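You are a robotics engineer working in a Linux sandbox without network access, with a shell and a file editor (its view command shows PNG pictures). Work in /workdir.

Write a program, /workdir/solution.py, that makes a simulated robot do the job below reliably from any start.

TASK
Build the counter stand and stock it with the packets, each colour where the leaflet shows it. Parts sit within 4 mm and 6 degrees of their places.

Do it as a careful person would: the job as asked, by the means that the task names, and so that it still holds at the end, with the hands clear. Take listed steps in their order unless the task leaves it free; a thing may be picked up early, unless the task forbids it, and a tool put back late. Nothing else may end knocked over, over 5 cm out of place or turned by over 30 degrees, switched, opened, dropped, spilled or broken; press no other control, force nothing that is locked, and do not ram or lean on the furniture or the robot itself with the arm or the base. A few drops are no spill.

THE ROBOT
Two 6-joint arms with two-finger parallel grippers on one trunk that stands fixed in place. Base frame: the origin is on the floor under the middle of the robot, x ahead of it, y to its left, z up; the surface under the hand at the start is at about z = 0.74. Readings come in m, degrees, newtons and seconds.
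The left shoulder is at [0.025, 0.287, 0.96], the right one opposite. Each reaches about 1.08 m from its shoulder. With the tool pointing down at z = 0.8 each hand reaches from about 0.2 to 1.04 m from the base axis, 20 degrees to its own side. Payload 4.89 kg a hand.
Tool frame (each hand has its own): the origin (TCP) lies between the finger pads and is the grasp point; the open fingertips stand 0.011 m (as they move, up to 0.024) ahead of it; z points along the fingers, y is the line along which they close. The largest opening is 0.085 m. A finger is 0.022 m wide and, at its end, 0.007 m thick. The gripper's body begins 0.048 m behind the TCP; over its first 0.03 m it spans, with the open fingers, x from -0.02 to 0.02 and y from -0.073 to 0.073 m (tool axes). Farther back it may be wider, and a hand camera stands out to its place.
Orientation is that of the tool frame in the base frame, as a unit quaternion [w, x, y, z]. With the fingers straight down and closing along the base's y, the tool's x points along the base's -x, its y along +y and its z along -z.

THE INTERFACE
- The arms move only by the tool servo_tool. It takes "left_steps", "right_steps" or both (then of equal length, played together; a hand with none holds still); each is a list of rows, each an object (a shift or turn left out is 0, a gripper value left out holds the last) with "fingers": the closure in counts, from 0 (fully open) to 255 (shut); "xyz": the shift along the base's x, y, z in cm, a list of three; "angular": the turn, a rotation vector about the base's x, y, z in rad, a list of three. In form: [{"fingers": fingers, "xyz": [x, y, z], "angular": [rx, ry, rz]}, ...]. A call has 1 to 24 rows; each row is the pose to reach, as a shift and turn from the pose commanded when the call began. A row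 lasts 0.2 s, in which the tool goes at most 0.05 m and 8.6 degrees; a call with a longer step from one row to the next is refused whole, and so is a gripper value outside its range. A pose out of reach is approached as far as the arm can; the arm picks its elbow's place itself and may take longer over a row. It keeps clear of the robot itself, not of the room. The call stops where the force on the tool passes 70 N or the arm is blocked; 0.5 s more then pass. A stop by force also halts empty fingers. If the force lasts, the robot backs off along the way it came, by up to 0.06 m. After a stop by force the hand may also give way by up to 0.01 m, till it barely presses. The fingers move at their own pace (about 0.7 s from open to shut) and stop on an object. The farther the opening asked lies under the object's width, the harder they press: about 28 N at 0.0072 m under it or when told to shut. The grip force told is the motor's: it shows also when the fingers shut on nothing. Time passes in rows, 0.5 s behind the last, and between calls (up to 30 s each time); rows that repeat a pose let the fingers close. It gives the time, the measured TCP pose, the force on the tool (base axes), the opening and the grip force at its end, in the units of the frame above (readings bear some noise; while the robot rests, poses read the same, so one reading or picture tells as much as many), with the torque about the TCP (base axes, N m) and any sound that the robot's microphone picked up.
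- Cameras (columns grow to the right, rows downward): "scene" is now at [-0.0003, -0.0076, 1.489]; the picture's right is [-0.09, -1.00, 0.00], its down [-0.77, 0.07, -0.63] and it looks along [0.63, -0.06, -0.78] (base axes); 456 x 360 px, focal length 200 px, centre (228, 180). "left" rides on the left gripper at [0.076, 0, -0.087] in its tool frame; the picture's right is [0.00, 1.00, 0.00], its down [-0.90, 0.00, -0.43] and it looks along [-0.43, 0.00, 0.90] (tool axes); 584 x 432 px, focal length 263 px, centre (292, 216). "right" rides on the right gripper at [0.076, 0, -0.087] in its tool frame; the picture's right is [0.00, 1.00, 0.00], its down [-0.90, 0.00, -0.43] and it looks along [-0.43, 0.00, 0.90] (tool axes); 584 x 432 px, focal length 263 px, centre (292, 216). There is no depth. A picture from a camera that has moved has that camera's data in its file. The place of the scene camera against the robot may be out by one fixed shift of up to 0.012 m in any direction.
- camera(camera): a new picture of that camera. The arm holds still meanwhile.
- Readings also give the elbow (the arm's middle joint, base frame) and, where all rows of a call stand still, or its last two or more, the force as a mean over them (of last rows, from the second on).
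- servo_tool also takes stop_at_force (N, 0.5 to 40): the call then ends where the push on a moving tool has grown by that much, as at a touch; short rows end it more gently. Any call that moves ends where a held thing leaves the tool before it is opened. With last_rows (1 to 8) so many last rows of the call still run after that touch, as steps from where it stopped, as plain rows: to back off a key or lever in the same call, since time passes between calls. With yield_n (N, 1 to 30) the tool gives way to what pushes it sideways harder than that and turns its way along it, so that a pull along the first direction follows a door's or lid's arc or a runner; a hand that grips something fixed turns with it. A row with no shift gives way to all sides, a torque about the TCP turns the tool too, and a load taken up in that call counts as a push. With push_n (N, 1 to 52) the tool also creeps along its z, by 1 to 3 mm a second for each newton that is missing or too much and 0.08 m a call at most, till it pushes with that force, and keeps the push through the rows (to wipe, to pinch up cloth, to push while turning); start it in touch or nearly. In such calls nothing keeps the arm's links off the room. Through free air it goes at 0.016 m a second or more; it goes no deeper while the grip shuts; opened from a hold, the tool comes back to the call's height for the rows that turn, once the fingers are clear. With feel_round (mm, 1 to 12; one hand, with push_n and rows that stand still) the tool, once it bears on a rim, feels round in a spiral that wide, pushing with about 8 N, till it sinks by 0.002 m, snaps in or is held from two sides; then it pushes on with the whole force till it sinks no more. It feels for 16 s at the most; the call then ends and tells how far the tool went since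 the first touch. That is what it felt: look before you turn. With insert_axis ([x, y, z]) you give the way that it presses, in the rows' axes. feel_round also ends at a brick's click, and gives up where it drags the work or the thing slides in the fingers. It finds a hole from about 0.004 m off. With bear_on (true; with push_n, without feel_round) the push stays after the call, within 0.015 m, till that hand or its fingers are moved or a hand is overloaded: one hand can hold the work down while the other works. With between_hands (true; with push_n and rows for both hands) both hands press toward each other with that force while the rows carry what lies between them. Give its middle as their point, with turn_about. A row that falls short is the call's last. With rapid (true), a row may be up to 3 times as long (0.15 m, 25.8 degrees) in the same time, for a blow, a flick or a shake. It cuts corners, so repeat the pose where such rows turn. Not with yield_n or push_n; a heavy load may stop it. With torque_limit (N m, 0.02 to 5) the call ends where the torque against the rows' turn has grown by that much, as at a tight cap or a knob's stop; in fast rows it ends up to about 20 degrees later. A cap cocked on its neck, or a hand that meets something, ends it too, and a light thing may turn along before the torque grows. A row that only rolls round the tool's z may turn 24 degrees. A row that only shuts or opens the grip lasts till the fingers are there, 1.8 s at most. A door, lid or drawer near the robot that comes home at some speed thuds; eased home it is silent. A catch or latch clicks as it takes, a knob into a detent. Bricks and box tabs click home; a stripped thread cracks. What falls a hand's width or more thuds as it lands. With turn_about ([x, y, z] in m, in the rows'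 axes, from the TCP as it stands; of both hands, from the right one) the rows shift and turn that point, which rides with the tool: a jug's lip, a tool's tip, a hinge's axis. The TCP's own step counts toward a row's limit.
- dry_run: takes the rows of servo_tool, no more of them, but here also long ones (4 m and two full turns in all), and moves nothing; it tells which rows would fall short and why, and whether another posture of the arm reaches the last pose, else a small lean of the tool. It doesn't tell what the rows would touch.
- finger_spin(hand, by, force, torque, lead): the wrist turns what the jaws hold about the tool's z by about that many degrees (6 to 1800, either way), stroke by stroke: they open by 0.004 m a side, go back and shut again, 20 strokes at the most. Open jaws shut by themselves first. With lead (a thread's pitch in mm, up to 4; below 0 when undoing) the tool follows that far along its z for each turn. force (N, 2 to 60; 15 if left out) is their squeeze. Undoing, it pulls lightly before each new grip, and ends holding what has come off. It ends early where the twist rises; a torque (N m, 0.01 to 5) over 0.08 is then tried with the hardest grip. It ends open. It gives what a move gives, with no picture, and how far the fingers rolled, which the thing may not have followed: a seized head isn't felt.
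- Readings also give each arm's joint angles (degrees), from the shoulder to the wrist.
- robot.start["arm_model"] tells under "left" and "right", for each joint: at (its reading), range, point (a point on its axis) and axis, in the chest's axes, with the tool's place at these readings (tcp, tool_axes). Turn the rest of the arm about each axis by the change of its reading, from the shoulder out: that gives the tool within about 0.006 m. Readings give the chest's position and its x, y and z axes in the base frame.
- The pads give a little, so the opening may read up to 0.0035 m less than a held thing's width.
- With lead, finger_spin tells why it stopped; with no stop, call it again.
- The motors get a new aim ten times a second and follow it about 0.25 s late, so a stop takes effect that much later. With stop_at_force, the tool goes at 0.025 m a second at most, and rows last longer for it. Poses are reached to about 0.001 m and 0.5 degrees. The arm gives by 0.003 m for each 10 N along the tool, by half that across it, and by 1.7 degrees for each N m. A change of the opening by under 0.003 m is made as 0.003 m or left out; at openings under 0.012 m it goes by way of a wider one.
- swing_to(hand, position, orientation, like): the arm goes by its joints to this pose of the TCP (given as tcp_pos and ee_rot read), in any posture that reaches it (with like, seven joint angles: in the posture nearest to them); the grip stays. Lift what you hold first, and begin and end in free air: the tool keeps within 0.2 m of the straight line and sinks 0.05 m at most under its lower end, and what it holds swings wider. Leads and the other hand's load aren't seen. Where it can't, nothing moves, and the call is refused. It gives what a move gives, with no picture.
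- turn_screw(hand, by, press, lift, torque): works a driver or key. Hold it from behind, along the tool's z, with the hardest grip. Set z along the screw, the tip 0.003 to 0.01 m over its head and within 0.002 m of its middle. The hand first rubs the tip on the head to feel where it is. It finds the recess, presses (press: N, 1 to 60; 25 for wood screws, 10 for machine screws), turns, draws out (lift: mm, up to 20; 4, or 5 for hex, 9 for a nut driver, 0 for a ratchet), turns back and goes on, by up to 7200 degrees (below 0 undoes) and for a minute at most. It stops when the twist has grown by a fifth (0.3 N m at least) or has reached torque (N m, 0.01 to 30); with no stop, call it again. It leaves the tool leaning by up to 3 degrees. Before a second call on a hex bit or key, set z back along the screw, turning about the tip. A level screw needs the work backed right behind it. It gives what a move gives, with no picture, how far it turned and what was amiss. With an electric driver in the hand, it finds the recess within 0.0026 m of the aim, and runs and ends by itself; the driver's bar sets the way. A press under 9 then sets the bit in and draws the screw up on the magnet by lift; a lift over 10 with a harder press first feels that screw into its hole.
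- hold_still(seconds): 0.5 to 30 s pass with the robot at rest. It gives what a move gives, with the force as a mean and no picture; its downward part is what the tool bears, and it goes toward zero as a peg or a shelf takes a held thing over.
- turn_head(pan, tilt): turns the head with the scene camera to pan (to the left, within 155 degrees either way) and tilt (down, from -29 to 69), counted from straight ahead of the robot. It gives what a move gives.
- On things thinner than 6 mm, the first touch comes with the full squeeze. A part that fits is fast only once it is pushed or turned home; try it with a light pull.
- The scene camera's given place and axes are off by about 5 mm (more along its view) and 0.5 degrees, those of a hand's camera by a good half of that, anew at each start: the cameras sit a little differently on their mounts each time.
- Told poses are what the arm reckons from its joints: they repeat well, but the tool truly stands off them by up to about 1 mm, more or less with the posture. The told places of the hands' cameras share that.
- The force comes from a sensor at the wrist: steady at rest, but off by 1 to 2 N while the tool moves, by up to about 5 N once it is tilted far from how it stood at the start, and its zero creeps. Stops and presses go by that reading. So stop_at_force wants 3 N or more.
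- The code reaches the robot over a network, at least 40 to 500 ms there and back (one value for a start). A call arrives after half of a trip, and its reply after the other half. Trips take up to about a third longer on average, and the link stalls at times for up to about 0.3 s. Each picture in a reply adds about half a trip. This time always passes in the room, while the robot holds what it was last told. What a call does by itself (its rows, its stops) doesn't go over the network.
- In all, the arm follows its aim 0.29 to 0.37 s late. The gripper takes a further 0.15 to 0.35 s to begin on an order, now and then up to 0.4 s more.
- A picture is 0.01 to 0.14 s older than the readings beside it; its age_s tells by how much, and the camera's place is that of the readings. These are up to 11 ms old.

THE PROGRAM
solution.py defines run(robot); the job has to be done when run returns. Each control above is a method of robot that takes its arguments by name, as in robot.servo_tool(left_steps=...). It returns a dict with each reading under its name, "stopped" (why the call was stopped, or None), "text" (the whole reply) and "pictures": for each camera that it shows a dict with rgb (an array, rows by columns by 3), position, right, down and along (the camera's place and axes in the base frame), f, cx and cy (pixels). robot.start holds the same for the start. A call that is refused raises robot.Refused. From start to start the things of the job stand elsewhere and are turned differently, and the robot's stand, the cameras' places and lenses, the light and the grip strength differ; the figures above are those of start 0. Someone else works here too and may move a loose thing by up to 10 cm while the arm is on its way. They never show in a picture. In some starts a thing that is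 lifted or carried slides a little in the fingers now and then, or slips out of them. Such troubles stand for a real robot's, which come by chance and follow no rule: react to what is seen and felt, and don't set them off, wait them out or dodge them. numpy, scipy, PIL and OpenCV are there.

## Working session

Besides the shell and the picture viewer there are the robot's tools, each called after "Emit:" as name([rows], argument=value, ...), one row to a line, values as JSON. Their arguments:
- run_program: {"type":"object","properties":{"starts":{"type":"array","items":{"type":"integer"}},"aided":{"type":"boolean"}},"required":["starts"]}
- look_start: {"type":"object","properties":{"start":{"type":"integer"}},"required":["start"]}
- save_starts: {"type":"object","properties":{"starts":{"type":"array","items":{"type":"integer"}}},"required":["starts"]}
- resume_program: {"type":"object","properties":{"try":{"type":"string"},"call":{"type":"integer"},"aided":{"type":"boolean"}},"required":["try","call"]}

Start 0 reads:
t: 0.0
left_tcp_pos: [0.5386, 0.154, 1.0277]
left_ee_rot: [0.0, 0.0, 1.0, -0.001]
left_force: [0.0, 0.0, 0.0]
left_ft_torque: [0.0, 0.0, 0.0]
left_width: 0.0852
left_finger_force: 0.1
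left_joint angles: [14.9, 7.4, 0.0, 99.2, 106.6, 90.0, 14.9]
left_elbow: [0.1109, 0.3988, 1.381]
right_tcp_pos: [0.571, -0.4052, 1.083]
right_ee_rot: [0.0, 0.0, 1.0, 0.0]
right_force: [0.0, 0.0, 0.0]
right_ft_torque: [0.0, 0.0, 0.0]
right_width: 0.0852
right_finger_force: 0.0
right_joint angles: [-13.5, 0.8, 0.0, 98.0, 98.8, 90.0, -13.5]
right_elbow: [0.067, -0.4149, 1.385]
chest position: [-0.0, -0.0001, 0.9599]
chest axes: [[1.0, 0.0, 0.0], [0.0, 1.0, 0.0], [0.0, 0.0, 1.0]]
head pan, tilt: [-5.1, 50.9]
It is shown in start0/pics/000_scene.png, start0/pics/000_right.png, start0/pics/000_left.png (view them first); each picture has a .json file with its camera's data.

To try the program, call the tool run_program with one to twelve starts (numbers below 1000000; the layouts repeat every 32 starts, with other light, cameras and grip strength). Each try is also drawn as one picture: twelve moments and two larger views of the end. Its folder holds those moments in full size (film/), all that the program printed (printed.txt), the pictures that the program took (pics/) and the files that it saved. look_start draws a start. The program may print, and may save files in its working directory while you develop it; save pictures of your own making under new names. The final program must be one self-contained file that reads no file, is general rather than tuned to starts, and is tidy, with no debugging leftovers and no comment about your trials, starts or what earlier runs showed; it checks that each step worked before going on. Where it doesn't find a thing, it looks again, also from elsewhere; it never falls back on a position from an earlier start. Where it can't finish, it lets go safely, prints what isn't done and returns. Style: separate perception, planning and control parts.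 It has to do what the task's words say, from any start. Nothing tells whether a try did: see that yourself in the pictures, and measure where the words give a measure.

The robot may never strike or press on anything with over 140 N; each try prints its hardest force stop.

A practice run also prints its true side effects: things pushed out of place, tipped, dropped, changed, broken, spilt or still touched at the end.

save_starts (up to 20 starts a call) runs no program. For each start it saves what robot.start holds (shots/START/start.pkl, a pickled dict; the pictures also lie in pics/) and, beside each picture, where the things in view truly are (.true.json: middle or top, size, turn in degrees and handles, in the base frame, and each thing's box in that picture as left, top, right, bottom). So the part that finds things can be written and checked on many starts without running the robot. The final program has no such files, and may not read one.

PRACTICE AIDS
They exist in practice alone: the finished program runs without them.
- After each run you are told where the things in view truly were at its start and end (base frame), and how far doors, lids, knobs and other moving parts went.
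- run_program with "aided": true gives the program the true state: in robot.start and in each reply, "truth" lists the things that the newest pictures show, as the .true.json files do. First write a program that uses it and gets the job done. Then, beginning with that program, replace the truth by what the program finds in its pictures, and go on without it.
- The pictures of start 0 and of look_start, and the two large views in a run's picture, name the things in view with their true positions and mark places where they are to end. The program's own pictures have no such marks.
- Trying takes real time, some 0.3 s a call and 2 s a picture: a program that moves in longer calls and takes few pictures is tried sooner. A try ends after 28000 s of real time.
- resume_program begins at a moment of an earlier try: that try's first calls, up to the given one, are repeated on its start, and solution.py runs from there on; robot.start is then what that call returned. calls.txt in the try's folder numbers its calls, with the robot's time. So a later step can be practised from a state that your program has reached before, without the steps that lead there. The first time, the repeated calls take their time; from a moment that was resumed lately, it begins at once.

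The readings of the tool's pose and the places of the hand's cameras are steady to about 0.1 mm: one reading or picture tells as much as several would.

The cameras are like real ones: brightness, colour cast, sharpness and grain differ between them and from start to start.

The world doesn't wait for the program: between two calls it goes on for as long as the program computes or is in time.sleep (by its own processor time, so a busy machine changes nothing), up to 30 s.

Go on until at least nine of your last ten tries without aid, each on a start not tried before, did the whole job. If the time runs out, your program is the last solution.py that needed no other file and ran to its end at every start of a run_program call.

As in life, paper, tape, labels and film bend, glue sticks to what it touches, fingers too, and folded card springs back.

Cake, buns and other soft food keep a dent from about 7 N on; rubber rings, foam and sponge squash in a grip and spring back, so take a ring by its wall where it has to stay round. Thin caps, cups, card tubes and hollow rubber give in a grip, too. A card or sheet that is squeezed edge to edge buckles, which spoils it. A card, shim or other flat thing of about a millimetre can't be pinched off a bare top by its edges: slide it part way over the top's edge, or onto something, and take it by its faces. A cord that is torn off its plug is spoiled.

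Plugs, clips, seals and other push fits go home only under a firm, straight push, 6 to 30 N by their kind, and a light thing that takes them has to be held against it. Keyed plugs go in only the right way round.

```bash
cd /workdir; ls -laR . | head -50; for f in start0/pics/*.json; do echo $f; cat $f; echo; done; nproc; free -g; python3 -V
```

```text
.:
total 16
drwxr-xr-x  4 agent agent 4096 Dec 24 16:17 .
drwxr-xr-x 22 root  root  4096 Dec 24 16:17 ..
drwxr-xr-x  2 agent agent 4096 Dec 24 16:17 pics
drwxr-xr-x  3 agent agent 4096 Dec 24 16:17 start0

./pics:
total 8
drwxr-xr-x 2 agent agent 4096 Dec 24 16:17 .
drwxr-xr-x 4 agent agent 4096 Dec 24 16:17 ..

./start0:
total 12
drwxr-xr-x 3 agent agent 4096 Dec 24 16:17 .
drwxr-xr-x 4 agent agent 4096 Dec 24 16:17 ..
drwxr-xr-x 2 agent agent 4096 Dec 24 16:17 pics

./start0/pics:
total 948
drwxr-xr-x 2 agent agent   4096 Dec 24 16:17 .
drwxr-xr-x 3 agent agent   4096 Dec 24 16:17 ..
-rw-r--r-- 1 agent agent    196 Jan  1  1970 000_left.json
-rw-r--r-- 1 agent agent 355549 Jan  1  1970 000_left.png
-rw-r--r-- 1 agent agent    196 Jan  1  1970 000_right.json
-rw-r--r-- 1 agent agent 335066 Jan  1  1970 000_right.png
-rw-r--r-- 1 agent agent    199 Jan  1  1970 000_scene.json
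-rw-r--r-- 1 agent agent 255344 Jan  1  1970 000_scene.png
start0/pics/000_left.json
{"position": [0.4621, 0.1537, 1.1144], "right": [0.001, 1.0, -0.0004], "down": [0.9027, -0.0007, 0.4302], "along": [0.4302, -0.0008, -0.9027], "f": 262.9, "cx": 292.0, "cy": 216.0, "age_s": 0.042}
start0/pics/000_right.json
{"position": [0.4944, -0.4044, 1.1696], "right": [0.0004, 1.0, 0.0007], "down": [0.9031, -0.0007, 0.4294], "along": [0.4294, 0.0005, -0.9031], "f": 262.9, "cx": 292.0, "cy": 216.0, "age_s": 0.029}
start0/pics/000_scene.json
{"position": [-0.0003, -0.0076, 1.489], "right": [-0.0888, -0.9961, 0.0], "down": [-0.7725, 0.0689, -0.6312], "along": [0.6287, -0.056, -0.7756], "f": 200.3, "cx": 228.0, "cy": 180.0, "age_s": 0.048}
2
               total        used        free      shared  buff/cache   available
Mem:               3           0           3           0           0           3
Swap:              0           0           0
Python 3.13.15
```

View /workdir/start0/pics/000_scene.png

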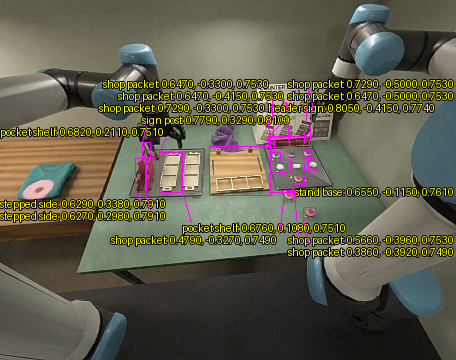

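View /workdir/start0/pics/000_left.png

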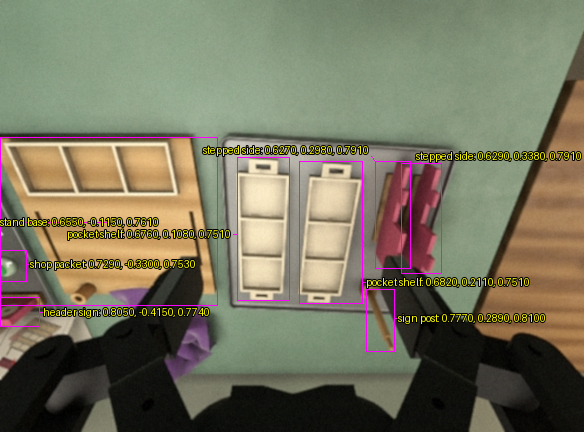

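View /workdir/start0/pics/000_right.png

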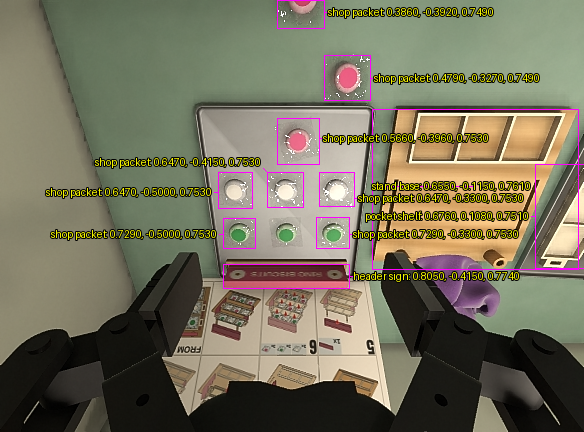

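Emit:
save_starts(starts=[0,1,2,3,4,5,6,7,8,9,10,11,12,13,14,15])

```text
shots/0: start.pkl, pics/000_scene.true.json, pics/000_right.true.json, pics/000_left.true.json
shots/1: start.pkl, pics/000_scene.true.json, pics/000_right.true.json, pics/000_left.true.json
shots/2: start.pkl, pics/000_scene.true.json, pics/000_right.true.json, pics/000_left.true.json
shots/3: start.pkl, pics/000_scene.true.json, pics/000_right.true.json, pics/000_left.true.json
shots/4: start.pkl, pics/000_scene.true.json, pics/000_right.true.json, pics/000_left.true.json
shots/5: start.pkl, pics/000_scene.true.json, pics/000_right.true.json, pics/000_left.true.json
shots/6: start.pkl, pics/000_scene.true.json, pics/000_right.true.json, pics/000_left.true.json
shots/7: start.pkl, pics/000_scene.true.json, pics/000_right.true.json, pics/000_left.true.json
shots/8: start.pkl, pics/000_scene.true.json, pics/000_right.true.json, pics/000_left.true.json
shots/9: start.pkl, pics/000_scene.true.json, pics/000_right.true.json, pics/000_left.true.json
shots/10: start.pkl, pics/000_scene.true.json, pics/000_right.true.json, pics/000_left.true.json
shots/11: start.pkl, pics/000_scene.true.json, pics/000_right.true.json, pics/000_left.true.json
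shots/12: start.pkl, pics/000_scene.true.json, pics/000_right.true.json, pics/000_left.true.json
shots/13: start.pkl, pics/000_scene.true.json, pics/000_right.true.json, pics/000_left.true.json
shots/14: start.pkl, pics/000_scene.true.json, pics/000_right.true.json, pics/000_left.true.json
shots/15: start.pkl, pics/000_scene.true.json, pics/000_right.true.json, pics/000_left.true.json
```

Emit:
look_start(start=1)

```text
t: 0.0
left_tcp_pos: [0.6472, 0.1629, 0.9974]
left_ee_rot: [0.0, 0.0, 1.0, 0.0]
left_force: [0.0, 0.0, 0.0]
left_ft_torque: [0.0, 0.0, 0.0]
left_width: 0.0852
left_finger_force: 0.1
left_joint angles: [11.6, 21.0, 0.0, 86.4, 107.5, 90.0, 11.6]
left_elbow: [0.2081, 0.3829, 1.357]
right_tcp_pos: [0.5192, -0.2108, 0.9893]
right_ee_rot: [0.0, 0.0, 1.0, 0.0]
right_force: [0.0, 0.0, 0.0]
right_ft_torque: [0.0, 0.0, 0.0]
right_width: 0.0852
right_finger_force: 0.2
right_joint angles: [9.1, 3.4, 0.0, 109.5, 112.9, 90.0, 9.1]
right_elbow: [0.0839, -0.4089, 1.3839]
chest position: [0.0001, -0.0002, 0.9599]
chest axes: [[1.0, 0.0, 0.0], [0.0, 1.0, 0.0], [0.0, 0.0, 1.0]]
head pan, tilt: [-1.5, 49.0]
pictures: runs/002_start1/pics/000_scene.png, runs/002_start1/pics/000_right.png, runs/002_start1/pics/000_left.png
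```

```bash
cd /workdir; ls -R shots/0 runs; cat shots/0/pics/000_scene.true.json; echo; python3 -c "
import pickle
s=pickle.load(open('shots/0/start.pkl','rb'))
for k,v in s.items():
    if k=='pictures':
        for c,p in v.items(): print(c,{a:(b.shape if hasattr(b,'shape') and b.ndim==3 else b) for a,b in p.items()})
    else: print(k,repr(v))
"
```

```text
runs:
002_start1

runs/002_start1:
pics

runs/002_start1/pics:
000_left.json
000_left.png
000_right.json
000_right.png
000_scene.json
000_scene.png

shots/0:
pics
start.pkl

shots/0/pics:
000_left.json
000_left.png
000_left.true.json
000_right.json
000_right.png
000_right.true.json
000_scene.json
000_scene.png
000_scene.true.json
{"time_s": 0.0, "things": [{"name": "stand base", "centre": [0.655, -0.115, 0.761], "size": [0.266, 0.27, 0.042], "yaw": -90.0, "tilt": 0, "foot_top_z": [0.74, 0.782], "box": [209, 146, 270, 195]}, {"name": "stepped side", "centre": [0.629, 0.338, 0.791], "size": [0.006, 0.152, 0.095], "yaw": -93.0, "tilt": 0, "foot_top_z": [0.744, 0.839], "box": [135, 158, 146, 193]}, {"name": "pocket shelf", "centre": [0.682, 0.211, 0.751], "size": [0.254, 0.074, 0.015], "yaw": -3.0, "tilt": 0, "foot_top_z": [0.744, 0.759], "box": [159, 152, 181, 192]}, {"name": "sign post", "centre": [0.779, 0.329, 0.81], "size": [0.012, 0.012, 0.133], "yaw": -93.0, "tilt": 0, "foot_top_z": [0.744, 0.877], "box": [142, 142, 150, 157]}, {"name": "stepped side", "centre": [0.627, 0.298, 0.791], "size": [0.006, 0.152, 0.095], "yaw": -93.0, "tilt": 0, "foot_top_z": [0.744, 0.839], "box": [145, 158, 155, 193]}, {"name": "pocket shelf", "centre": [0.676, 0.108, 0.751], "size": [0.254, 0.074, 0.015], "yaw": -3.0, "tilt": 0, "foot_top_z": [0.744, 0.759], "box": [182, 151, 201, 191]}, {"name": "sign post", "centre": [0.777, 0.289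, 0.81], "size": [0.012, 0.012, 0.133], "yaw": -93.0, "tilt": 0, "foot_top_z": [0.744, 0.877]}, {"name": "header sign", "centre": [0.805, -0.415, 0.774], "size": [0.22, 0.014, 0.06], "yaw": -90.0, "tilt": 0, "foot_top_z": [0.744, 0.804], "box": [268, 136, 311, 147]}, {"name": "shop packet", "centre": [0.566, -0.396, 0.753], "size": [0.058, 0.06, 0.017], "yaw": -75.0, "tilt": 0, "foot_top_z": [0.744, 0.761], "box": [293, 175, 304, 184]}, {"name": "shop packet", "centre": [0.729, -0.33, 0.753], "size": [0.058, 0.06, 0.017], "yaw": -90.0, "tilt": 0, "foot_top_z": [0.744, 0.761], "box": [271, 152, 280, 161]}, {"name": "shop packet", "centre": [0.386, -0.392, 0.749], "size": [0.058, 0.06, 0.017], "yaw": -100.0, "tilt": 0, "foot_top_z": [0.74, 0.757], "box": [303, 207, 315, 219]}, {"name": "shop packet", "centre": [0.647, -0.5, 0.753], "size": [0.058, 0.06, 0.017], "yaw": -95.0, "tilt": 0, "foot_top_z": [0.744, 0.761], "box": [307, 161, 321, 170]}, {"name": "shop packet", "centre": [0.479, -0.327, 0.749], "size": [0.058, 0.06, 0.017], "yaw": -1.0, "tilt": 0, "foot_top_z": [0.74, 0.757], "box": [283, 190, 295, 201]}, {"name": "shop packet", "centre": [0.647, -0.415, 0.753], "size": [0.058, 0.06, 0.017], "yaw": -85.0, "tilt": 0, "foot_top_z": [0.744, 0.761], "box": [292, 162, 302, 171]}, {"name": "shop packet", "centre": [0.729, -0.5, 0.753], "size": [0.058, 0.06, 0.017], "yaw": -95.0, "tilt": 0, "foot_top_z": [0.744, 0.761], "box": [302, 150, 314, 158]}, {"name": "shop packet", "centre": [0.647, -0.33, 0.753], "size": [0.058, 0.06, 0.017], "yaw": -90.0, "tilt": 0, "foot_top_z": [0.744, 0.761], "box": [275, 163, 287, 172]}]}
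stopped None
text 't: 0.0\nleft_tcp_pos: [0.5386, 0.154, 1.0277]\nleft_ee_rot: [0.0, 0.0, 1.0, -0.001]\nleft_force: [0.0, 0.0, 0.0]\nleft_ft_torque: [0.0, 0.0, 0.0]\nleft_width: 0.0852\nleft_finger_force: 0.1\nleft_joint angles: [14.9, 7.4, 0.0, 99.2, 106.6, 90.0, 14.9]\nleft_elbow: [0.1109, 0.3988, 1.381]\nright_tcp_pos: [0.571, -0.4052, 1.083]\nright_ee_rot: [0.0, 0.0, 1.0, 0.0]\nright_force: [0.0, 0.0, 0.0]\nright_ft_torque: [0.0, 0.0, 0.0]\nright_width: 0.0852\nright_finger_force: 0.0\nright_joint angles: [-13.5, 0.8, 0.0, 98.0, 98.8, 90.0, -13.5]\nright_elbow: [0.067, -0.4149, 1.385]\nchest position: [-0.0, -0.0001, 0.9599]\nchest axes: [[1.0, 0.0, 0.0], [0.0, 1.0, 0.0], [0.0, 0.0, 1.0]]\nhead pan, tilt: [-5.1, 50.9]'
t 0.0
left_tcp_pos [0.5386, 0.154, 1.0277]
left_ee_rot [0.0, 0.0, 1.0, -0.001]
left_force [0.0, 0.0, 0.0]
left_ft_torque [0.0, 0.0, 0.0]
left_width 0.0852
left_finger_force 0.1
left_joint angles [14.9, 7.4, 0.0, 99.2, 106.6, 90.0, 14.9]
left_elbow [0.1109, 0.3988, 1.381]
right_tcp_pos [0.571, -0.4052, 1.083]
right_ee_rot [0.0, 0.0, 1.0, 0.0]
right_force [0.0, 0.0, 0.0]
right_ft_torque [0.0, 0.0, 0.0]
right_width 0.0852
right_finger_force 0.0
right_joint angles [-13.5, 0.8, 0.0, 98.0, 98.8, 90.0, -13.5]
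right_elbow [0.067, -0.4149, 1.385]
chest position [-0.0, -0.0001, 0.9599]
chest axes [[1.0, 0.0, 0.0], [0.0, 1.0, 0.0], [0.0, 0.0, 1.0]]
head pan, tilt [-5.1, 50.9]
scene {'position': array([-3.000e-04, -7.600e-03,  1.489e+00]), 'right': array([-0.0888, -0.9961,  0.    ]), 'down': array([-0.7725,  0.0689, -0.6312]), 'along': array([ 0.6287, -0.056 , -0.7756]), 'f': 200.3, 'cx': 228.0, 'cy': 180.0, 'age_s': 0.048, 'rgb': (360, 456, 3)}
right {'position': array([ 0.4944, -0.4044,  1.1696]), 'right': array([4.e-04, 1.e+00, 7.e-04]), 'down': array([ 9.031e-01, -7.000e-04,  4.294e-01]), 'along': array([ 4.294e-01,  5.000e-04, -9.031e-01]), 'f': 262.9, 'cx': 292.0, 'cy': 216.0, 'age_s': 0.029, 'rgb': (432, 584, 3)}
left {'position': array([0.4621, 0.1537, 1.1144]), 'right': array([ 1.e-03,  1.e+00, -4.e-04]), 'down': array([ 9.027e-01, -7.000e-04,  4.302e-01]), 'along': array([ 4.302e-01, -8.000e-04, -9.027e-01]), 'f': 262.9, 'cx': 292.0, 'cy': 216.0, 'age_s': 0.042, 'rgb': (432, 584, 3)}
arm_model {'left': {'at': [14.87, 7.41, 0.0, 99.16, 106.62, 89.96, 14.88], 'range': [[-170.0, 170.0], [-95.0, 112.0], [0.0, 0.0], [2.0, 164.0], [-66.0, 273.0], [-170.0, 170.0], [-175.0, 175.0]], 'point': [[0.06, 0.42, 0.0], [0.0246, 0.2866, 0.0], [0.0246, 0.2866, 0.0], [0.1112, 0.3992, 0.4215], [0.4743, 0.3027, 0.3097], [0.4417, 0.18, 0.3097], [0.5385, 0.1542, 0.2098]], 'axis': [[0.0, 0.0, -1.0], [0.2566, 0.9665, 0.0], [0.0, 0.0, 0.0], [0.2566, 0.9665, 0.0], [-0.2566, -0.9665, 0.0], [0.9665, -0.2566, 0.001], [-0.0008, 0.0009, 1.0]], 'slides': [False, False, False, False, False, False, False], 'tcp': [0.5386, 0.1541, 0.0677], 'tool_axes': [[-1.0, -0.0001, -0.0008], [-0.0001, 1.0, -0.0009], [0.0008, -0.0009, -1.0]]}, 'right': {'at': [-13.54, 0.81, 0.0, 98.01, 98.82, 89.99, -13.55], 'range': [[-170.0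, 170.0], [-95.0, 112.0], [0.0, 0.0], [2.0, 164.0], [-66.0, 273.0], [-170.0, 170.0], [-175.0, 175.0]], 'point': [[0.06, -0.42, 0.0], [0.0923, -0.2858, 0.0], [0.0923, -0.2858, 0.0], [0.0675, -0.4146, 0.425], [0.4441, -0.5053, 0.3648], [0.4738, -0.3818, 0.3648], [0.571, -0.4052, 0.2648]], 'axis': [[0.0, 0.0, 1.0], [0.2341, 0.9722, 0.0], [0.0, 0.0, 0.0], [0.2341, 0.9722, 0.0], [-0.2341, -0.9722, 0.0], [-0.9722, 0.2341, 0.0], [0.0, 0.0002, -1.0]], 'slides': [False, False, False, False, False, False, False], 'tcp': [0.571, -0.4051, 0.1228], 'tool_axes': [[-1.0, -0.0002, 0.0], [-0.0002, 1.0, 0.0002], [0.0, 0.0002, -1.0]]}}
```

View /workdir/runs/002_start1/pics/000_scene.png

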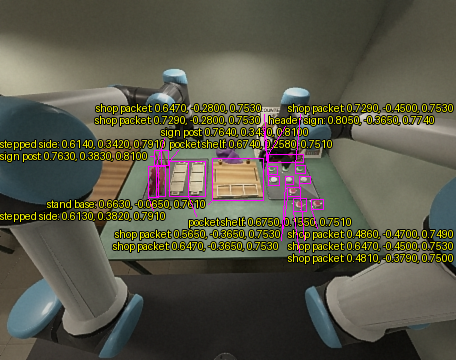

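Emit:
save_starts(starts=[16,17,18,19,20,21,22,23,24,25,26,27,28,29,30,31])

```text
shots/16: start.pkl, pics/000_scene.true.json, pics/000_right.true.json, pics/000_left.true.json
shots/17: start.pkl, pics/000_scene.true.json, pics/000_right.true.json, pics/000_left.true.json
shots/18: start.pkl, pics/000_scene.true.json, pics/000_right.true.json, pics/000_left.true.json
shots/19: start.pkl, pics/000_scene.true.json, pics/000_right.true.json, pics/000_left.true.json
shots/20: start.pkl, pics/000_scene.true.json, pics/000_right.true.json, pics/000_left.true.json
shots/21: start.pkl, pics/000_scene.true.json, pics/000_right.true.json, pics/000_left.true.json
shots/22: start.pkl, pics/000_scene.true.json, pics/000_right.true.json, pics/000_left.true.json
shots/23: start.pkl, pics/000_scene.true.json, pics/000_right.true.json, pics/000_left.true.json
shots/24: start.pkl, pics/000_scene.true.json, pics/000_right.true.json, pics/000_left.true.json
shots/25: start.pkl, pics/000_scene.true.json, pics/000_right.true.json, pics/000_left.true.json
shots/26: start.pkl, pics/000_scene.true.json, pics/000_right.true.json, pics/000_left.true.json
shots/27: start.pkl, pics/000_scene.true.json, pics/000_right.true.json, pics/000_left.true.json
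shots/28: start.pkl, pics/000_scene.true.json, pics/000_right.true.json, pics/000_left.true.json
shots/29: start.pkl, pics/000_scene.true.json, pics/000_right.true.json, pics/000_left.true.json
shots/30: start.pkl, pics/000_scene.true.json, pics/000_right.true.json, pics/000_left.true.json
shots/31: start.pkl, pics/000_scene.true.json, pics/000_right.true.json, pics/000_left.true.json
```

```bash
cd /workdir; mkdir -p dev; cat > dev/tab.py <<'E'
import json,sys,pickle
for s in range(32):
    T={}
    for c in ['scene','left','right']:
        for t in json.load(open(f'shots/{s}/pics/000_{c}.true.json'))['things']:
            T[(t['name'],tuple(t['centre']))]=t
    st=pickle.load(open(f'shots/{s}/start.pkl','rb'))
    print('==',s,st['left_tcp_pos'],st['right_tcp_pos'],st['head pan, tilt'],st['chest position'],[round(p['f']) for p in st['pictures'].values()])
    for n in ['stand base','stepped side','pocket shelf','sign post','header sign','shop packet']:
        L=[t for k,t in sorted(T.items()) if k[0]==n]
        if s<6 or n!='shop packet':
            print('  ',n,L[0]['size'] if L else None,' '.join('(%.0f %.0f %.0f|%.0f%s)'%(*[1000*x for x in t['centre']],t['yaw'],'' if t['tilt']==0 else ' T%d'%t['tilt']) for t in L))
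        else: print('   packets',len(L))
    oth=set(k[0] for k in T)-set(['stand base','stepped side','pocket shelf','sign post','header sign','shop packet'])
    if oth: print(oth)
E
python3 dev/tab.py | head -100
python3 - <<'E'
from PIL import Image
import numpy as np
for g in range(2):
    im=Image.new('RGB',(4*456,4*260))
    for i in range(16):
        im.paste(Image.open(f'/workdir/shots/{g*16+i}/pics/000_scene.png').crop((0,40,456,300)),(i%4*456,i//4*260))
    im.save(f'/workdir/dev/m{g}.png')
E
```

```text
== 0 [0.5386, 0.154, 1.0277] [0.571, -0.4052, 1.083] [-5.1, 50.9] [-0.0, -0.0001, 0.9599] [200, 263, 263]
   stand base [0.266, 0.27, 0.042] (655 -115 761|-90)
   stepped side [0.006, 0.152, 0.095] (627 298 791|-93) (629 338 791|-93)
   pocket shelf [0.254, 0.074, 0.015] (676 108 751|-3) (682 211 751|-3)
   sign post [0.012, 0.012, 0.133] (777 289 810|-93) (779 329 810|-93)
   header sign [0.22, 0.014, 0.06] (805 -415 774|-90)
   shop packet [0.058, 0.06, 0.017] (386 -392 749|-100) (479 -327 749|-1) (566 -396 753|-75) (647 -500 753|-95) (647 -415 753|-85) (647 -330 753|-90) (729 -500 753|-95) (729 -330 753|-90)
== 1 [0.6472, 0.1629, 0.9974] [0.5192, -0.2108, 0.9893] [-1.5, 49.0] [0.0001, -0.0002, 0.9599] [175, 263, 263]
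   stand base [0.266, 0.27, 0.042] (663 -65 761|-88)
   stepped side [0.006, 0.152, 0.095] (613 382 791|-89) (614 342 791|-89)
   pocket shelf [0.254, 0.074, 0.015] (674 258 751|1) (675 155 751|1)
   sign post [0.012, 0.012, 0.133] (763 383 810|-89) (764 343 810|-89)
   header sign [0.22, 0.014, 0.06] (805 -365 774|-90)
   shop packet [0.058, 0.06, 0.017] (481 -379 750|25 T6) (486 -470 749|-180) (565 -365 753|-85) (647 -450 753|-95) (647 -365 753|-85) (647 -280 753|-90) (729 -450 753|-95) (729 -280 753|-90)
== 2 [0.5493, 0.1095, 0.9985] [0.5615, -0.4048, 1.0137] [-12.1, 45.7] [0.0, -0.0, 0.9599] [187, 263, 263]
   stand base [0.266, 0.27, 0.042] (717 -114 761|-95)
   stepped side [0.006, 0.152, 0.095] (670 300 791|-92) (671 340 791|-92)
   pocket shelf [0.254, 0.074, 0.015] (723 111 751|-2) (727 214 751|-2)
   sign post [0.012, 0.012, 0.133] (819 295 810|-92) (821 335 810|-92)
   header sign [0.22, 0.014, 0.06] (855 -415 774|-90)
   shop packet [0.058, 0.06, 0.017] (469 -331 749|105) (489 -517 749|-32) (611 -327 753|-28) (697 -500 753|-95) (697 -415 753|-85) (697 -330 753|-90) (779 -500 753|-95) (779 -330 753|-90)
== 3 [0.5914, 0.2742, 1.0185] [0.5269, -0.1929, 1.0883] [-1.1, 38.1] [0.0001, 0.0001, 0.9599] [184, 263, 263]
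   stand base [0.266, 0.27, 0.042] (755 -15 761|-90)
   stepped side [0.006, 0.152, 0.095] (721 389 791|-92) (722 429 791|-92)
   pocket shelf [0.254, 0.074, 0.015] (775 201 751|-2) (778 304 751|-2)
   sign post [0.012, 0.012, 0.133] (871 385 810|-92) (872 425 810|-92)
   header sign [0.22, 0.014, 0.06] (905 -315 774|-90)
   shop packet [0.058, 0.06, 0.017] (541 -384 749|122) (583 -238 751|134 T8) (665 -400 753|-95) (747 -400 753|-95) (747 -315 753|-85) (747 -230 753|-90) (829 -400 753|-95) (829 -230 753|-90)
== 4 [0.667, 0.2822, 1.0267] [0.54, -0.2601, 1.0076] [1.2, 56.9] [-0.0, 0.0, 0.9601] [202, 263, 263]
   stand base [0.266, 0.27, 0.042] (615 -66 761|-88)
   stepped side [0.006, 0.152, 0.095] (570 347 791|-93) (572 387 791|-93)
   pocket shelf [0.254, 0.074, 0.015] (622 158 751|-3) (627 261 751|-3)
   sign post [0.012, 0.012, 0.133] (720 341 810|-93) (722 381 810|-93)
   header sign [0.22, 0.014, 0.06] (755 -365 774|-90)
   shop packet [0.058, 0.06, 0.017] (405 -286 749|-21) (499 -351 753|58 T3) (515 -450 753|-95) (597 -450 753|-95) (597 -365 753|-85) (597 -280 753|-90) (679 -450 753|-95) (679 -280 753|-90)
== 5 [0.605, 0.2852, 1.0625] [0.5339, -0.1705, 1.0267] [-0.2, 52.7] [0.0001, -0.0001, 0.96] [194, 263, 263]
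   stand base [0.266, 0.27, 0.042] (612 -25 761|-92)
   stepped side [0.006, 0.152, 0.095] (560 397 791|-90) (560 437 791|-90)
   pocket shelf [0.254, 0.074, 0.015] (620 210 751|0) (620 313 751|0)
   sign post [0.012, 0.012, 0.133] (710 397 810|-90) (710 437 810|-90)
   header sign [0.22, 0.014, 0.06] (755 -315 774|-90)
   shop packet [0.058, 0.06, 0.017] (362 -438 749|83) (432 -255 750|139 T7) (519 -376 753|-86) (597 -400 753|-95) (597 -315 753|-85) (597 -230 753|-90) (679 -400 753|-95) (679 -230 753|-90)
== 6 [0.6249, 0.2102, 1.0081] [0.6591, -0.3404, 0.9806] [-4.6, 37.5] [-0.0, -0.0, 0.9598] [210, 263, 263]
   stand base [0.266, 0.27, 0.042] (755 -165 761|-90)
   stepped side [0.006, 0.152, 0.095] (740 249 791|-94) (743 289 791|-94)
   pocket shelf [0.254, 0.074, 0.015] (786 58 751|-4) (794 161 751|-4)
   sign post [0.012, 0.012, 0.133] (890 238 810|-94) (893 278 810|-94)
   header sign [0.22, 0.014, 0.06] (905 -465 774|-90)
   packets 8
== 7 [0.6433, 0.194, 0.9847] [0.6522, -0.3972, 1.0665] [0.6, 50.6] [0.0, -0.0002, 0.96] [197, 263, 263]
   stand base [0.266, 0.27, 0.042] (655 -65 761|-90)
   stepped side [0.006, 0.152, 0.095] (621 353 791|-91) (622 393 791|-91)
   pocket shelf [0.254, 0.074, 0.015] (678 165 751|-1) (680 268 751|-1)
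   sign post [0.012, 0.012, 0.133] (771 351 810|-91) (772 391 810|-91)
   header sign [0.22, 0.014, 0.06] (805 -365 774|-90)
   packets 8
== 8 [0.4031, 0.6271, 1.0135] [0.5334, -0.1706, 1.0782] [-0.3, 47.1] [0.0002, -0.0001, 0.96] [214, 263, 263]
   stand base [0.266, 0.27, 0.042] (805 48 761|-90)
   stepped side [0.006, 0.152, 0.095] (760 447 791|-90) (760 487 791|-90)
   pocket shelf [0.254, 0.074, 0.015] (820 363 751|0) (842 256 751|2)
   sign post [0.012, 0.012, 0.133] (910 447 810|-90) (910 487 810|-90)
   header sign [0.22, 0.014, 0.06] (955 -265 774|-90)
   packets 8
== 9 [0.5526, 0.0939, 1.0469] [0.538, -0.3805, 1.0075] [-16.0, 39.4] [-0.0001, -0.0001, 0.9601] [195, 263, 263]
   stand base [0.266, 0.27, 0.042] (768 -216 761|-94)
   stepped side [0.006, 0.152, 0.095] (710 197 791|-90) (710 237 791|-90)
   pocket shelf [0.254, 0.074, 0.015] (770 10 751|0) (770 113 751|0)
   sign post [0.012, 0.012, 0.133] (860 197 810|-90) (860 237 810|-90)
   header sign [0.22, 0.014, 0.06] (905 -515 774|-90)
   packets 8
== 10 [0.5846, 0.2531, 0.9846] [0.622, -0.3443, 1.0738] [-5.9, 51.5] [-0.0, 0.0001, 0.96] [187, 263, 263]
   stand base [0.266, 0.27, 0.042] (605 -65 761|-90)
   stepped side [0.006, 0.152, 0.095] (588 391 791|-90) (589 351 791|-90)
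   pocket shelf [0.254, 0.074, 0.015] (649 165 751|0) (649 268 751|0)
   sign post [0.012, 0.012, 0.133] (739 352 810|-90)
   header sign [0.22, 0.014, 0.06] (755 -365 774|-90)
   packets 9
== 11 [0.5534, 0.0931, 1.0696] [0.5977, -0.4673, 0.9919] [-16.5, 48.0] [0.0, 0.0001, 0.9599] [177, 263, 263]
   stand base [0.266, 0.27, 0.042] (655 -215 761|-90)
   stepped side [0.006, 0.152, 0.095] (620 186 791|-91) (621 226 791|-91)
   pocket shelf [0.254, 0.074, 0.015] (660 116 751|173) (675 -2 751|-1)
   sign post [0.012, 0.012, 0.133] (769 182 810|-91) (770 222 810|-91)
   header sign [0.22, 0.014, 0.06] (805 -515 774|-90)
   packets 8
== 12 [0.5382, 0.1572, 1.0176] [0.6826, -0.3763, 1.0193] [-5.7, 46.5] [0.0001, -0.0003, 0.9599] [177, 263, 263]
   stand base [0.266, 0.27, 0.042] (758 -59 761|-92)
   stepped side [0.006, 0.152, 0.095] (732 353 791|-91) (732 393 791|-91)
   pocket shelf [0.254, 0.074, 0.015] (789 165 751|-1) (790 268 751|-1)
   sign post [0.012, 0.012, 0.133] (882 350 810|-91)
   header sign [0.22, 0.014, 0.06] (905 -365 774|-90)
   packets 9
== 13 [0.6548, 0.2095, 0.9878] [0.626, -0.3367, 1.0655] [-8.6, 48.9] [-0.0001, 0.0001, 0.9599] [176, 263, 263]
   stand base [0.266, 0.27, 0.042] (662 -120 761|-92)
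   stepped side [0.006, 0.152, 0.095] (610 297 791|-90) (610 337 791|-90)
   pocket shelf [0.254, 0.074, 0.015] (670 110 751|0) (670 213 751|0)
   sign post [0.012, 0.012, 0.133] (760 297 810|-90) (760 337 810|-90)
   header sign [0.22, 0.014, 0.06] (805 -415 774|-90)
   packets 8
== 14 [0.6108, 0.1878, 1.0172] [0.5904, -0.349, 0.9875] [-7.9, 46.4] [0.0001, 0.0, 0.9598] [178, 263, 263]
   stand base [0.266, 0.27, 0.042] (655 -115 761|-90)
```

View /workdir/dev/m0.png

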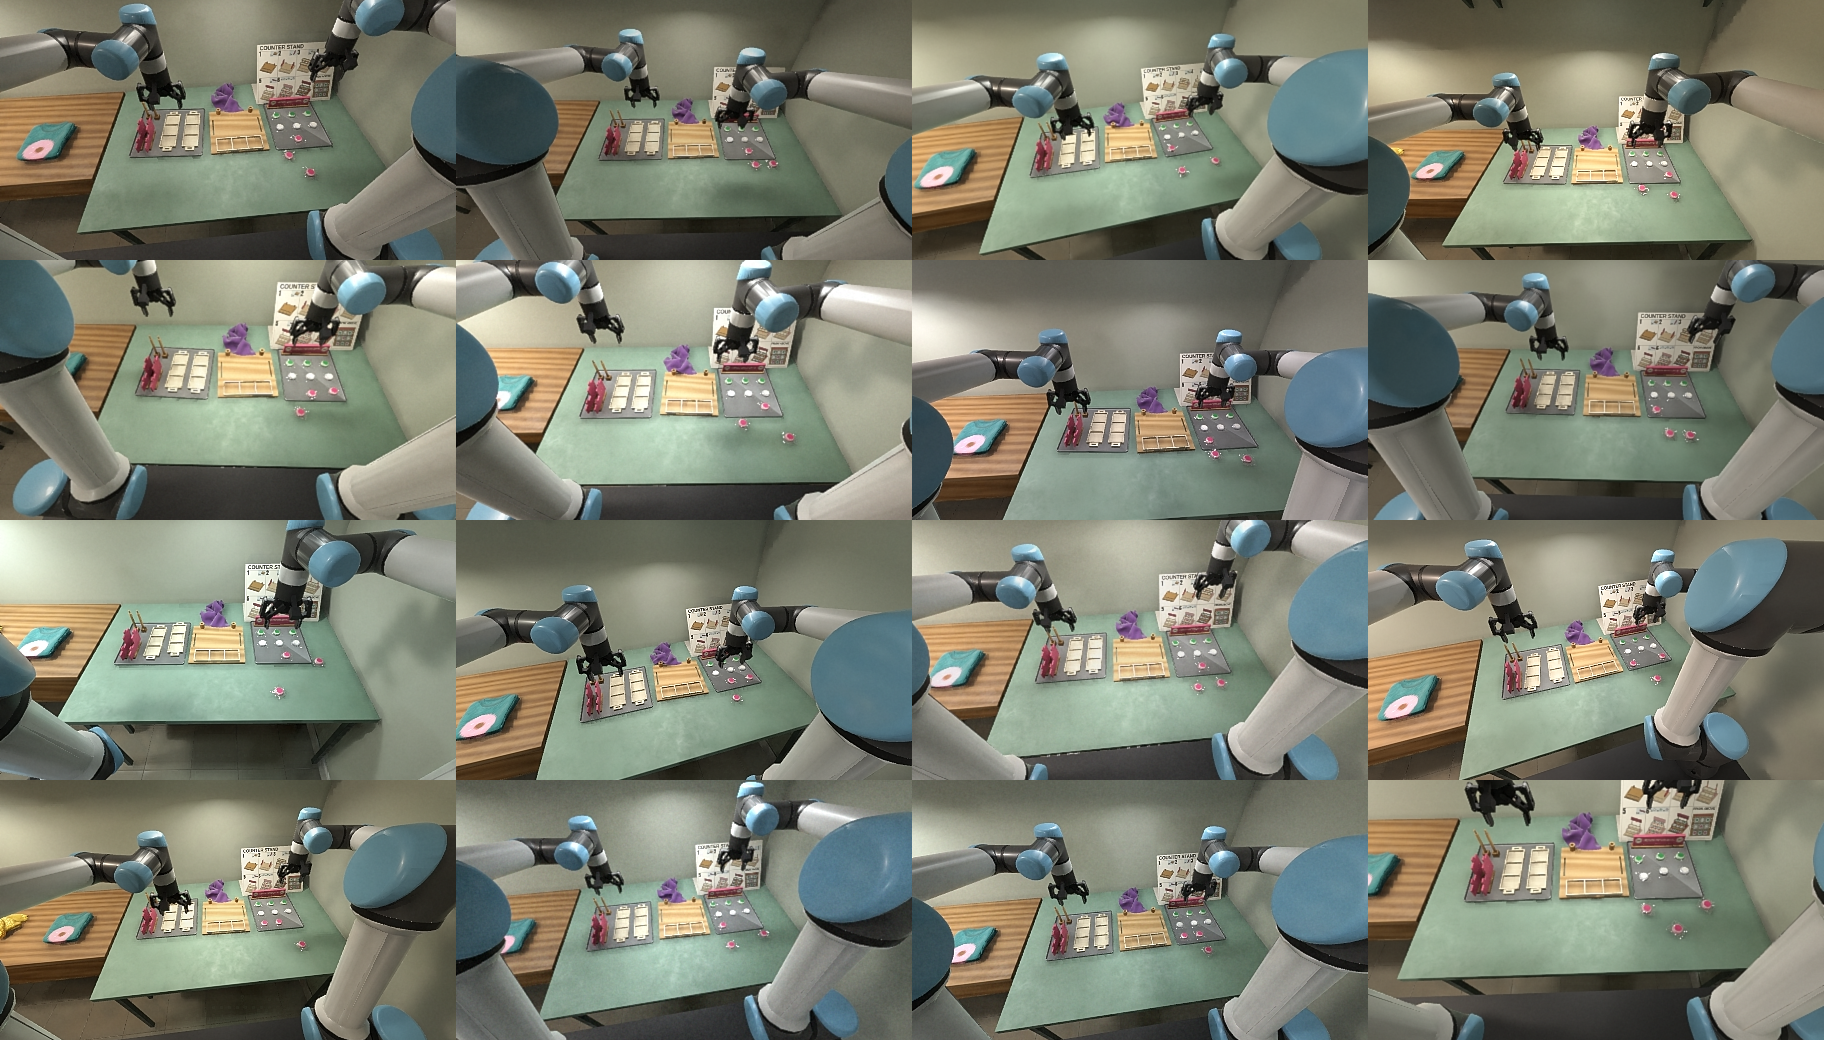

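```bash
cd /workdir; python3 dev/tab.py | tail -n +100 | grep -v packets | sed 's/\[0.[0-9]*, 0.[0-9]*, 0.[0-9]*\] (/(/' | paste - - - - - - | cut -c1-420 | sed 's/   */ /g'
```

```text
 stand base (655 -115 761|-90)	 stepped side (610 297 791|-90) (610 337 791|-90)	 pocket shelf (670 110 751|0) (670 213 751|0)	 sign post (760 297 810|-90) (760 337 810|-90)	 header sign (805 -415 774|-90)	== 15 [0.5268, 0.1894, 1.0874] [0.6007, -0.231, 1.0789] [-2.0, 59.1] [0.0001, -0.0002, 0.96] [236, 263, 263]
 stand base (663 -27 761|-90)	 stepped side (618 383 791|-89) (618 423 791|-89)	 pocket shelf (679 300 751|1) (680 197 751|1)	 sign post (768 385 810|-89) (768 425 810|-89)	 header sign (805 -315 774|-90)	== 16 [0.5494, 0.1099, 1.06] [0.6484, -0.3791, 1.0253] [-15.4, 48.3] [-0.0001, 0.0001, 0.9601] [207, 263, 263]
 stand base (605 -154 761|-90)	 stepped side (568 248 791|-90) (568 288 791|-90)	 pocket shelf (626 61 751|0) (627 164 751|0)	 sign post (718 247 810|-90) (718 287 810|-90)	 header sign (755 -465 774|-90)	== 17 [0.5204, 0.2095, 0.9987] [0.574, -0.1855, 1.0358] [-3.6, 47.6] [0.0001, -0.0, 0.9599] [193, 263, 263]
 stand base (714 -15 761|-90)	 stepped side (660 397 791|-90) (660 437 791|-90)	 pocket shelf (720 210 751|0) (720 313 751|0)	 sign post None 	 header sign (855 -315 774|-90)	{'stand parts tray'}
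== 18 [0.54, 0.1504, 1.0743] [0.4872, -0.3494, 1.0132] [-11.6, 48.0] [-0.0001, -0.0, 0.9599] [201, 263, 263]	 stand base (655 -165 761|-90)	 stepped side (607 283 791|-89) (608 243 791|-89)	 pocket shelf (672 58 751|1) (693 162 751|2)	 sign post (757 287 810|-89) (758 247 810|-89)	 header sign (805 -465 774|-90)
== 19 [0.5731, 0.2756, 1.0389] [0.6322, -0.2923, 1.0294] [-4.6, 49.1] [-0.0002, -0.0001, 0.9603] [212, 263, 263]	 stand base (667 -68 761|-92)	 stepped side (606 384 791|-88) (607 344 791|-88)	 pocket shelf (670 262 751|2) (674 159 751|2)	 sign post (755 389 810|-88) (757 349 810|-88)	 header sign (805 -365 774|-90)
== 20 [0.586, 0.2024, 0.9806] [0.6569, -0.3725, 1.0862] [-11.2, 47.3] [0.0, -0.0002, 0.9603] [220, 263, 263]	 stand base (655 -115 761|-90)	 stepped side (610 297 791|-90) (610 337 791|-90)	 pocket shelf (646 216 751|163) (670 110 751|0)	 sign post (760 297 810|-90) (760 337 810|-90)	 header sign (805 -415 774|-90)
== 21 [0.5438, 0.1353, 0.9865] [0.5714, -0.2837, 1.0269] [-8.7, 48.3] [-0.0, -0.0002, 0.96] [215, 263, 263]	 stand base (655 -115 761|-90)	 stepped side (663 303 791|-94) (665 343 791|-94)	 pocket shelf (709 112 751|-4) (716 215 751|-4)	 sign post (812 292 810|-94) (815 332 810|-94)	 header sign (805 -415 774|-90)
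== 22 [0.6345, 0.2174, 0.9844] [0.7039, -0.3485, 1.0016] [-4.0, 50.0] [-0.0, -0.0002, 0.9601] [206, 263, 263]	 stand base (615 -67 761|-87)	 stepped side (570 353 791|-90) (570 393 791|-90)	 pocket shelf (631 167 751|0) (631 270 751|0)	 sign post (720 354 810|-90) (720 394 810|-90)	 header sign (743 -365 774|-88)
== 23 [0.6534, 0.137, 1.0187] [0.4631, -0.3711, 1.0079] [-20.3, 52.2] [0.0002, 0.0001, 0.9599] [174, 263, 263]	 stand base (610 -229 761|-91)	 stepped side (557 233 791|-86) (560 193 791|-86)	 pocket shelf (625 113 751|4) (632 10 751|4)	 sign post (707 243 810|-86) (710 203 810|-86)	 header sign (755 -515 774|-90)
== 24 [0.6001, 0.1721, 1.0212] [0.6257, -0.4027, 1.0748] [-3.7, 51.9] [0.0001, -0.0001, 0.9602] [182, 263, 263]	 stand base (655 -65 761|-90)	 stepped side (625 381 791|-88) (627 341 791|-88)	 pocket shelf (690 260 751|2) (694 157 751|2)	 sign post (775 387 810|-88) (777 347 810|-88)	 header sign (805 -365 774|-90)
== 25 [0.6604, 0.254, 1.0538] [0.5651, -0.2893, 1.0198] [-3.8, 49.6] [0.0, -0.0001, 0.9599] [220, 263, 263]	 stand base (655 -115 761|-90)	 stepped side (618 306 791|-96) (622 346 791|-96)	 pocket shelf (658 114 751|-6) (669 216 751|-6)	 sign post (767 290 810|-96) (771 330 810|-96)	 header sign (805 -415 774|-90)
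== 26 [0.6861, 0.2506, 1.0323] [0.6803, -0.3529, 1.0577] [1.1, 46.9] [0.0, 0.0, 0.9601] [232, 263, 263]	 stand base (705 -15 761|-90)	 stepped side (706 401 791|-96) (711 441 791|-96)	 pocket shelf (747 209 751|-6) (757 312 751|-6)	 sign post (856 386 810|-96) (860 426 810|-96)	 header sign (840 -313 774|-89)
== 27 [0.5488, 0.1154, 1.0641] [0.5831, -0.3451, 1.0122] [-6.3, 47.7] [0.0, -0.0001, 0.96] [219, 263, 263]	 stand base (655 -115 761|-90)	 stepped side (615 298 791|-90) (616 338 791|-90)	 pocket shelf (674 110 751|0) (675 213 751|0)	 sign post (765 297 810|-90) (766 337 810|-90)	 header sign (805 -415 774|-90)
== 28 [0.6041, 0.1032, 1.062] [0.4822, -0.4257, 0.9916] [-13.9, 41.4] [-0.0001, -0.0, 0.9601] [225, 263, 263]	 stand base (755 -215 761|-90)	 stepped side (709 237 791|-88) (711 197 791|-88)	 pocket shelf (773 115 751|2) (777 12 751|2)	 sign post (859 242 810|-88) (860 202 810|-88)	 header sign (905 -515 774|-90)
== 29 [0.5282, 0.1871, 1.0383] [0.5582, -0.3625, 1.0483] [-10.4, 50.0] [0.0002, 0.0001, 0.9599] [209, 263, 263]	 stand base (655 -115 761|-90)	 stepped side (667 303 791|-93) (669 343 791|-93)	 pocket shelf (717 114 751|-3) (722 217 751|-3)	 sign post (817 296 810|-93) (819 336 810|-93)	 header sign (805 -415 774|-90)
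== 30 [0.6415, 0.0791, 0.9855] [0.6818, -0.4042, 1.0541] [-12.1, 47.3] [0.0001, -0.0001, 0.9601] [200, 263, 263]	 stand base (705 -165 761|-90)	 stepped side (660 247 791|-90) (660 287 791|-90)	 pocket shelf (720 60 751|0) (720 163 751|0)	 sign post (810 247 810|-90) (810 287 810|-90)	 header sign (855 -465 774|-90)
== 31 [0.5849, 0.1248, 1.0486] [0.5669, -0.3908, 1.0514] [-4.2, 48.9] [0.0001, -0.0001, 0.9599] [192, 263, 263]	 stand base (705 -115 761|-90)	 stepped side (694 301 791|-93) (696 341 791|-93)	 pocket shelf (744 111 751|-3) (750 214 751|-3)	 sign post (844 293 810|-93) (846 333 810|-93)	 header sign (855 -415 774|-90)
```

```bash
cd /workdir; cat > dev/explib.py <<'E'
import numpy as np, pickle, time
from scipy.spatial.transform import Rotation as Rot

def q2R(q): return Rot.from_quat([q[1],q[2],q[3],q[0]]).as_matrix()
def R2q(R):
    q=Rot.from_matrix(R).as_quat(); return [float(q[3]),float(q[0]),float(q[1]),float(q[2])]
DOWN=np.diag([-1.,1,-1])
def Rz(d): return Rot.from_euler('z',d,degrees=True).as_matrix()
def Ry(d): return Rot.from_euler('y',d,degrees=True).as_matrix()
def Rx(d): return Rot.from_euler('x',d,degrees=True).as_matrix()
class Rob:
    def __init__(s,robot):
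        s.r=robot; s.last=robot.start; s.n=0
        s.cmd={h:(np.array(robot.start[h+'_tcp_pos']),q2R(robot.start[h+'_ee_rot'])) for h in('left','right')}
    def pose(s,h): return np.array(s.last[h+'_tcp_pos']),q2R(s.last[h+'_ee_rot'])
    def move(s,h,p=None,R=None,fingers=None,step=0.04,hold=0,**kw):
        p0,R0=s.cmd[h]
        p=p0 if p is None else np.array(p,float); R=R0 if R is None else R
        rv=Rot.from_matrix(R@R0.T).as_rotvec()
        n=max(1,int(np.ceil(max(np.linalg.norm(p-p0)/step,np.degrees(np.linalg.norm(rv))/8))))
        k=int(np.ceil(n/(24-hold)))
        for j in range(k):
            m=int(np.ceil(n/k))
            rows=[dict(xyz=list(map(float,(p-p0)*100/k*(i+1)/m)),angular=list(map(float,rv/k*(i+1)/m))) for i in range(m)]
            rows+=[dict(rows[-1]) for _ in range(hold)]
            if fingers is not None:
                for r in rows: r['fingers']=int(fingers)
            s.last=s.r.servo_tool(**{h+'_steps':rows},**kw)
            if s.last['stopped']:
                print('STOP',s.last['stopped']); s.cmd[h]=s.pose(h); return s.last
        s.cmd[h]=(p,R)
        q,Q=s.pose(h)
        print(h,'at',np.round(q,4),'err',np.round((q-p)*1000,1),round(np.degrees(Rot.from_matrix(Q@R.T).magnitude()),2),'F',s.last[h+'_force'],'w',s.last[h+'_width'],'pics',list(s.last.get('pictures',{})))
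        return s.last
    def shot(s,cam,name=None):
        r=s.r.camera(camera=cam); s.last={**s.last,**r}
        d=dict(r['pictures'][cam]); d['reply']={k:v for k,v in r.items() if k!='pictures'}
        pickle.dump(d,open('shot_%02d_%s.pkl'%(s.n,name or cam),'wb')); s.n+=1
        return d
    def look(s,h,target,dist,yaw=0,pitch=0,name=None):
        R=Rz(yaw)@Ry(-pitch)@DOWN
        along=R@np.array([-0.43,0,0.903])
        cam=np.array(target)-dist*along
        p=cam-R@np.array([0.076,0,-0.087])
        s.move(h,p,R,hold=2)
        return s.shot(h,name)
E
cat dev/explib.py > solution.py; cat >> solution.py <<'E'
def run(robot):
    r=Rob(robot)
    print([m for m in dir(robot) if not m.startswith('_')])
    r.move('right',[0.6,-0.415,1.05])
    print(r.last['text'])
    r.look('right',[0.90,-0.415,0.90],0.30,pitch=35)
    r.look('right',[0.90,-0.35,0.97],0.20,pitch=35)
    r.look('right',[0.90,-0.48,0.97],0.20,pitch=35)
    r.look('right',[0.88,-0.48,0.85],0.20,pitch=35)
    r.look('right',[0.88,-0.35,0.85],0.20,pitch=35)
    r.move('right',[0.6,-0.415,1.0])
    r.look('right',[0.805,-0.415,0.80],0.22,pitch=-10)
    r.look('right',[0.647,-0.415,0.75],0.20,pitch=0)
    r.look('right',[0.655,-0.115,0.76],0.30,pitch=-25)
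    r.look('right',[0.655,-0.115,0.76],0.25,pitch=15)
    r.look('left',[0.68,0.16,0.75],0.25,pitch=-25)
    r.look('left',[0.68,0.16,0.75],0.22,pitch=15)
    r.look('left',[0.65,0.32,0.80],0.25,pitch=-25)
    r.look('left',[0.66,0.30,0.80],0.25,yaw=90,pitch=25)
    print(r.last['text'])
E
```

```text
(no output)
```

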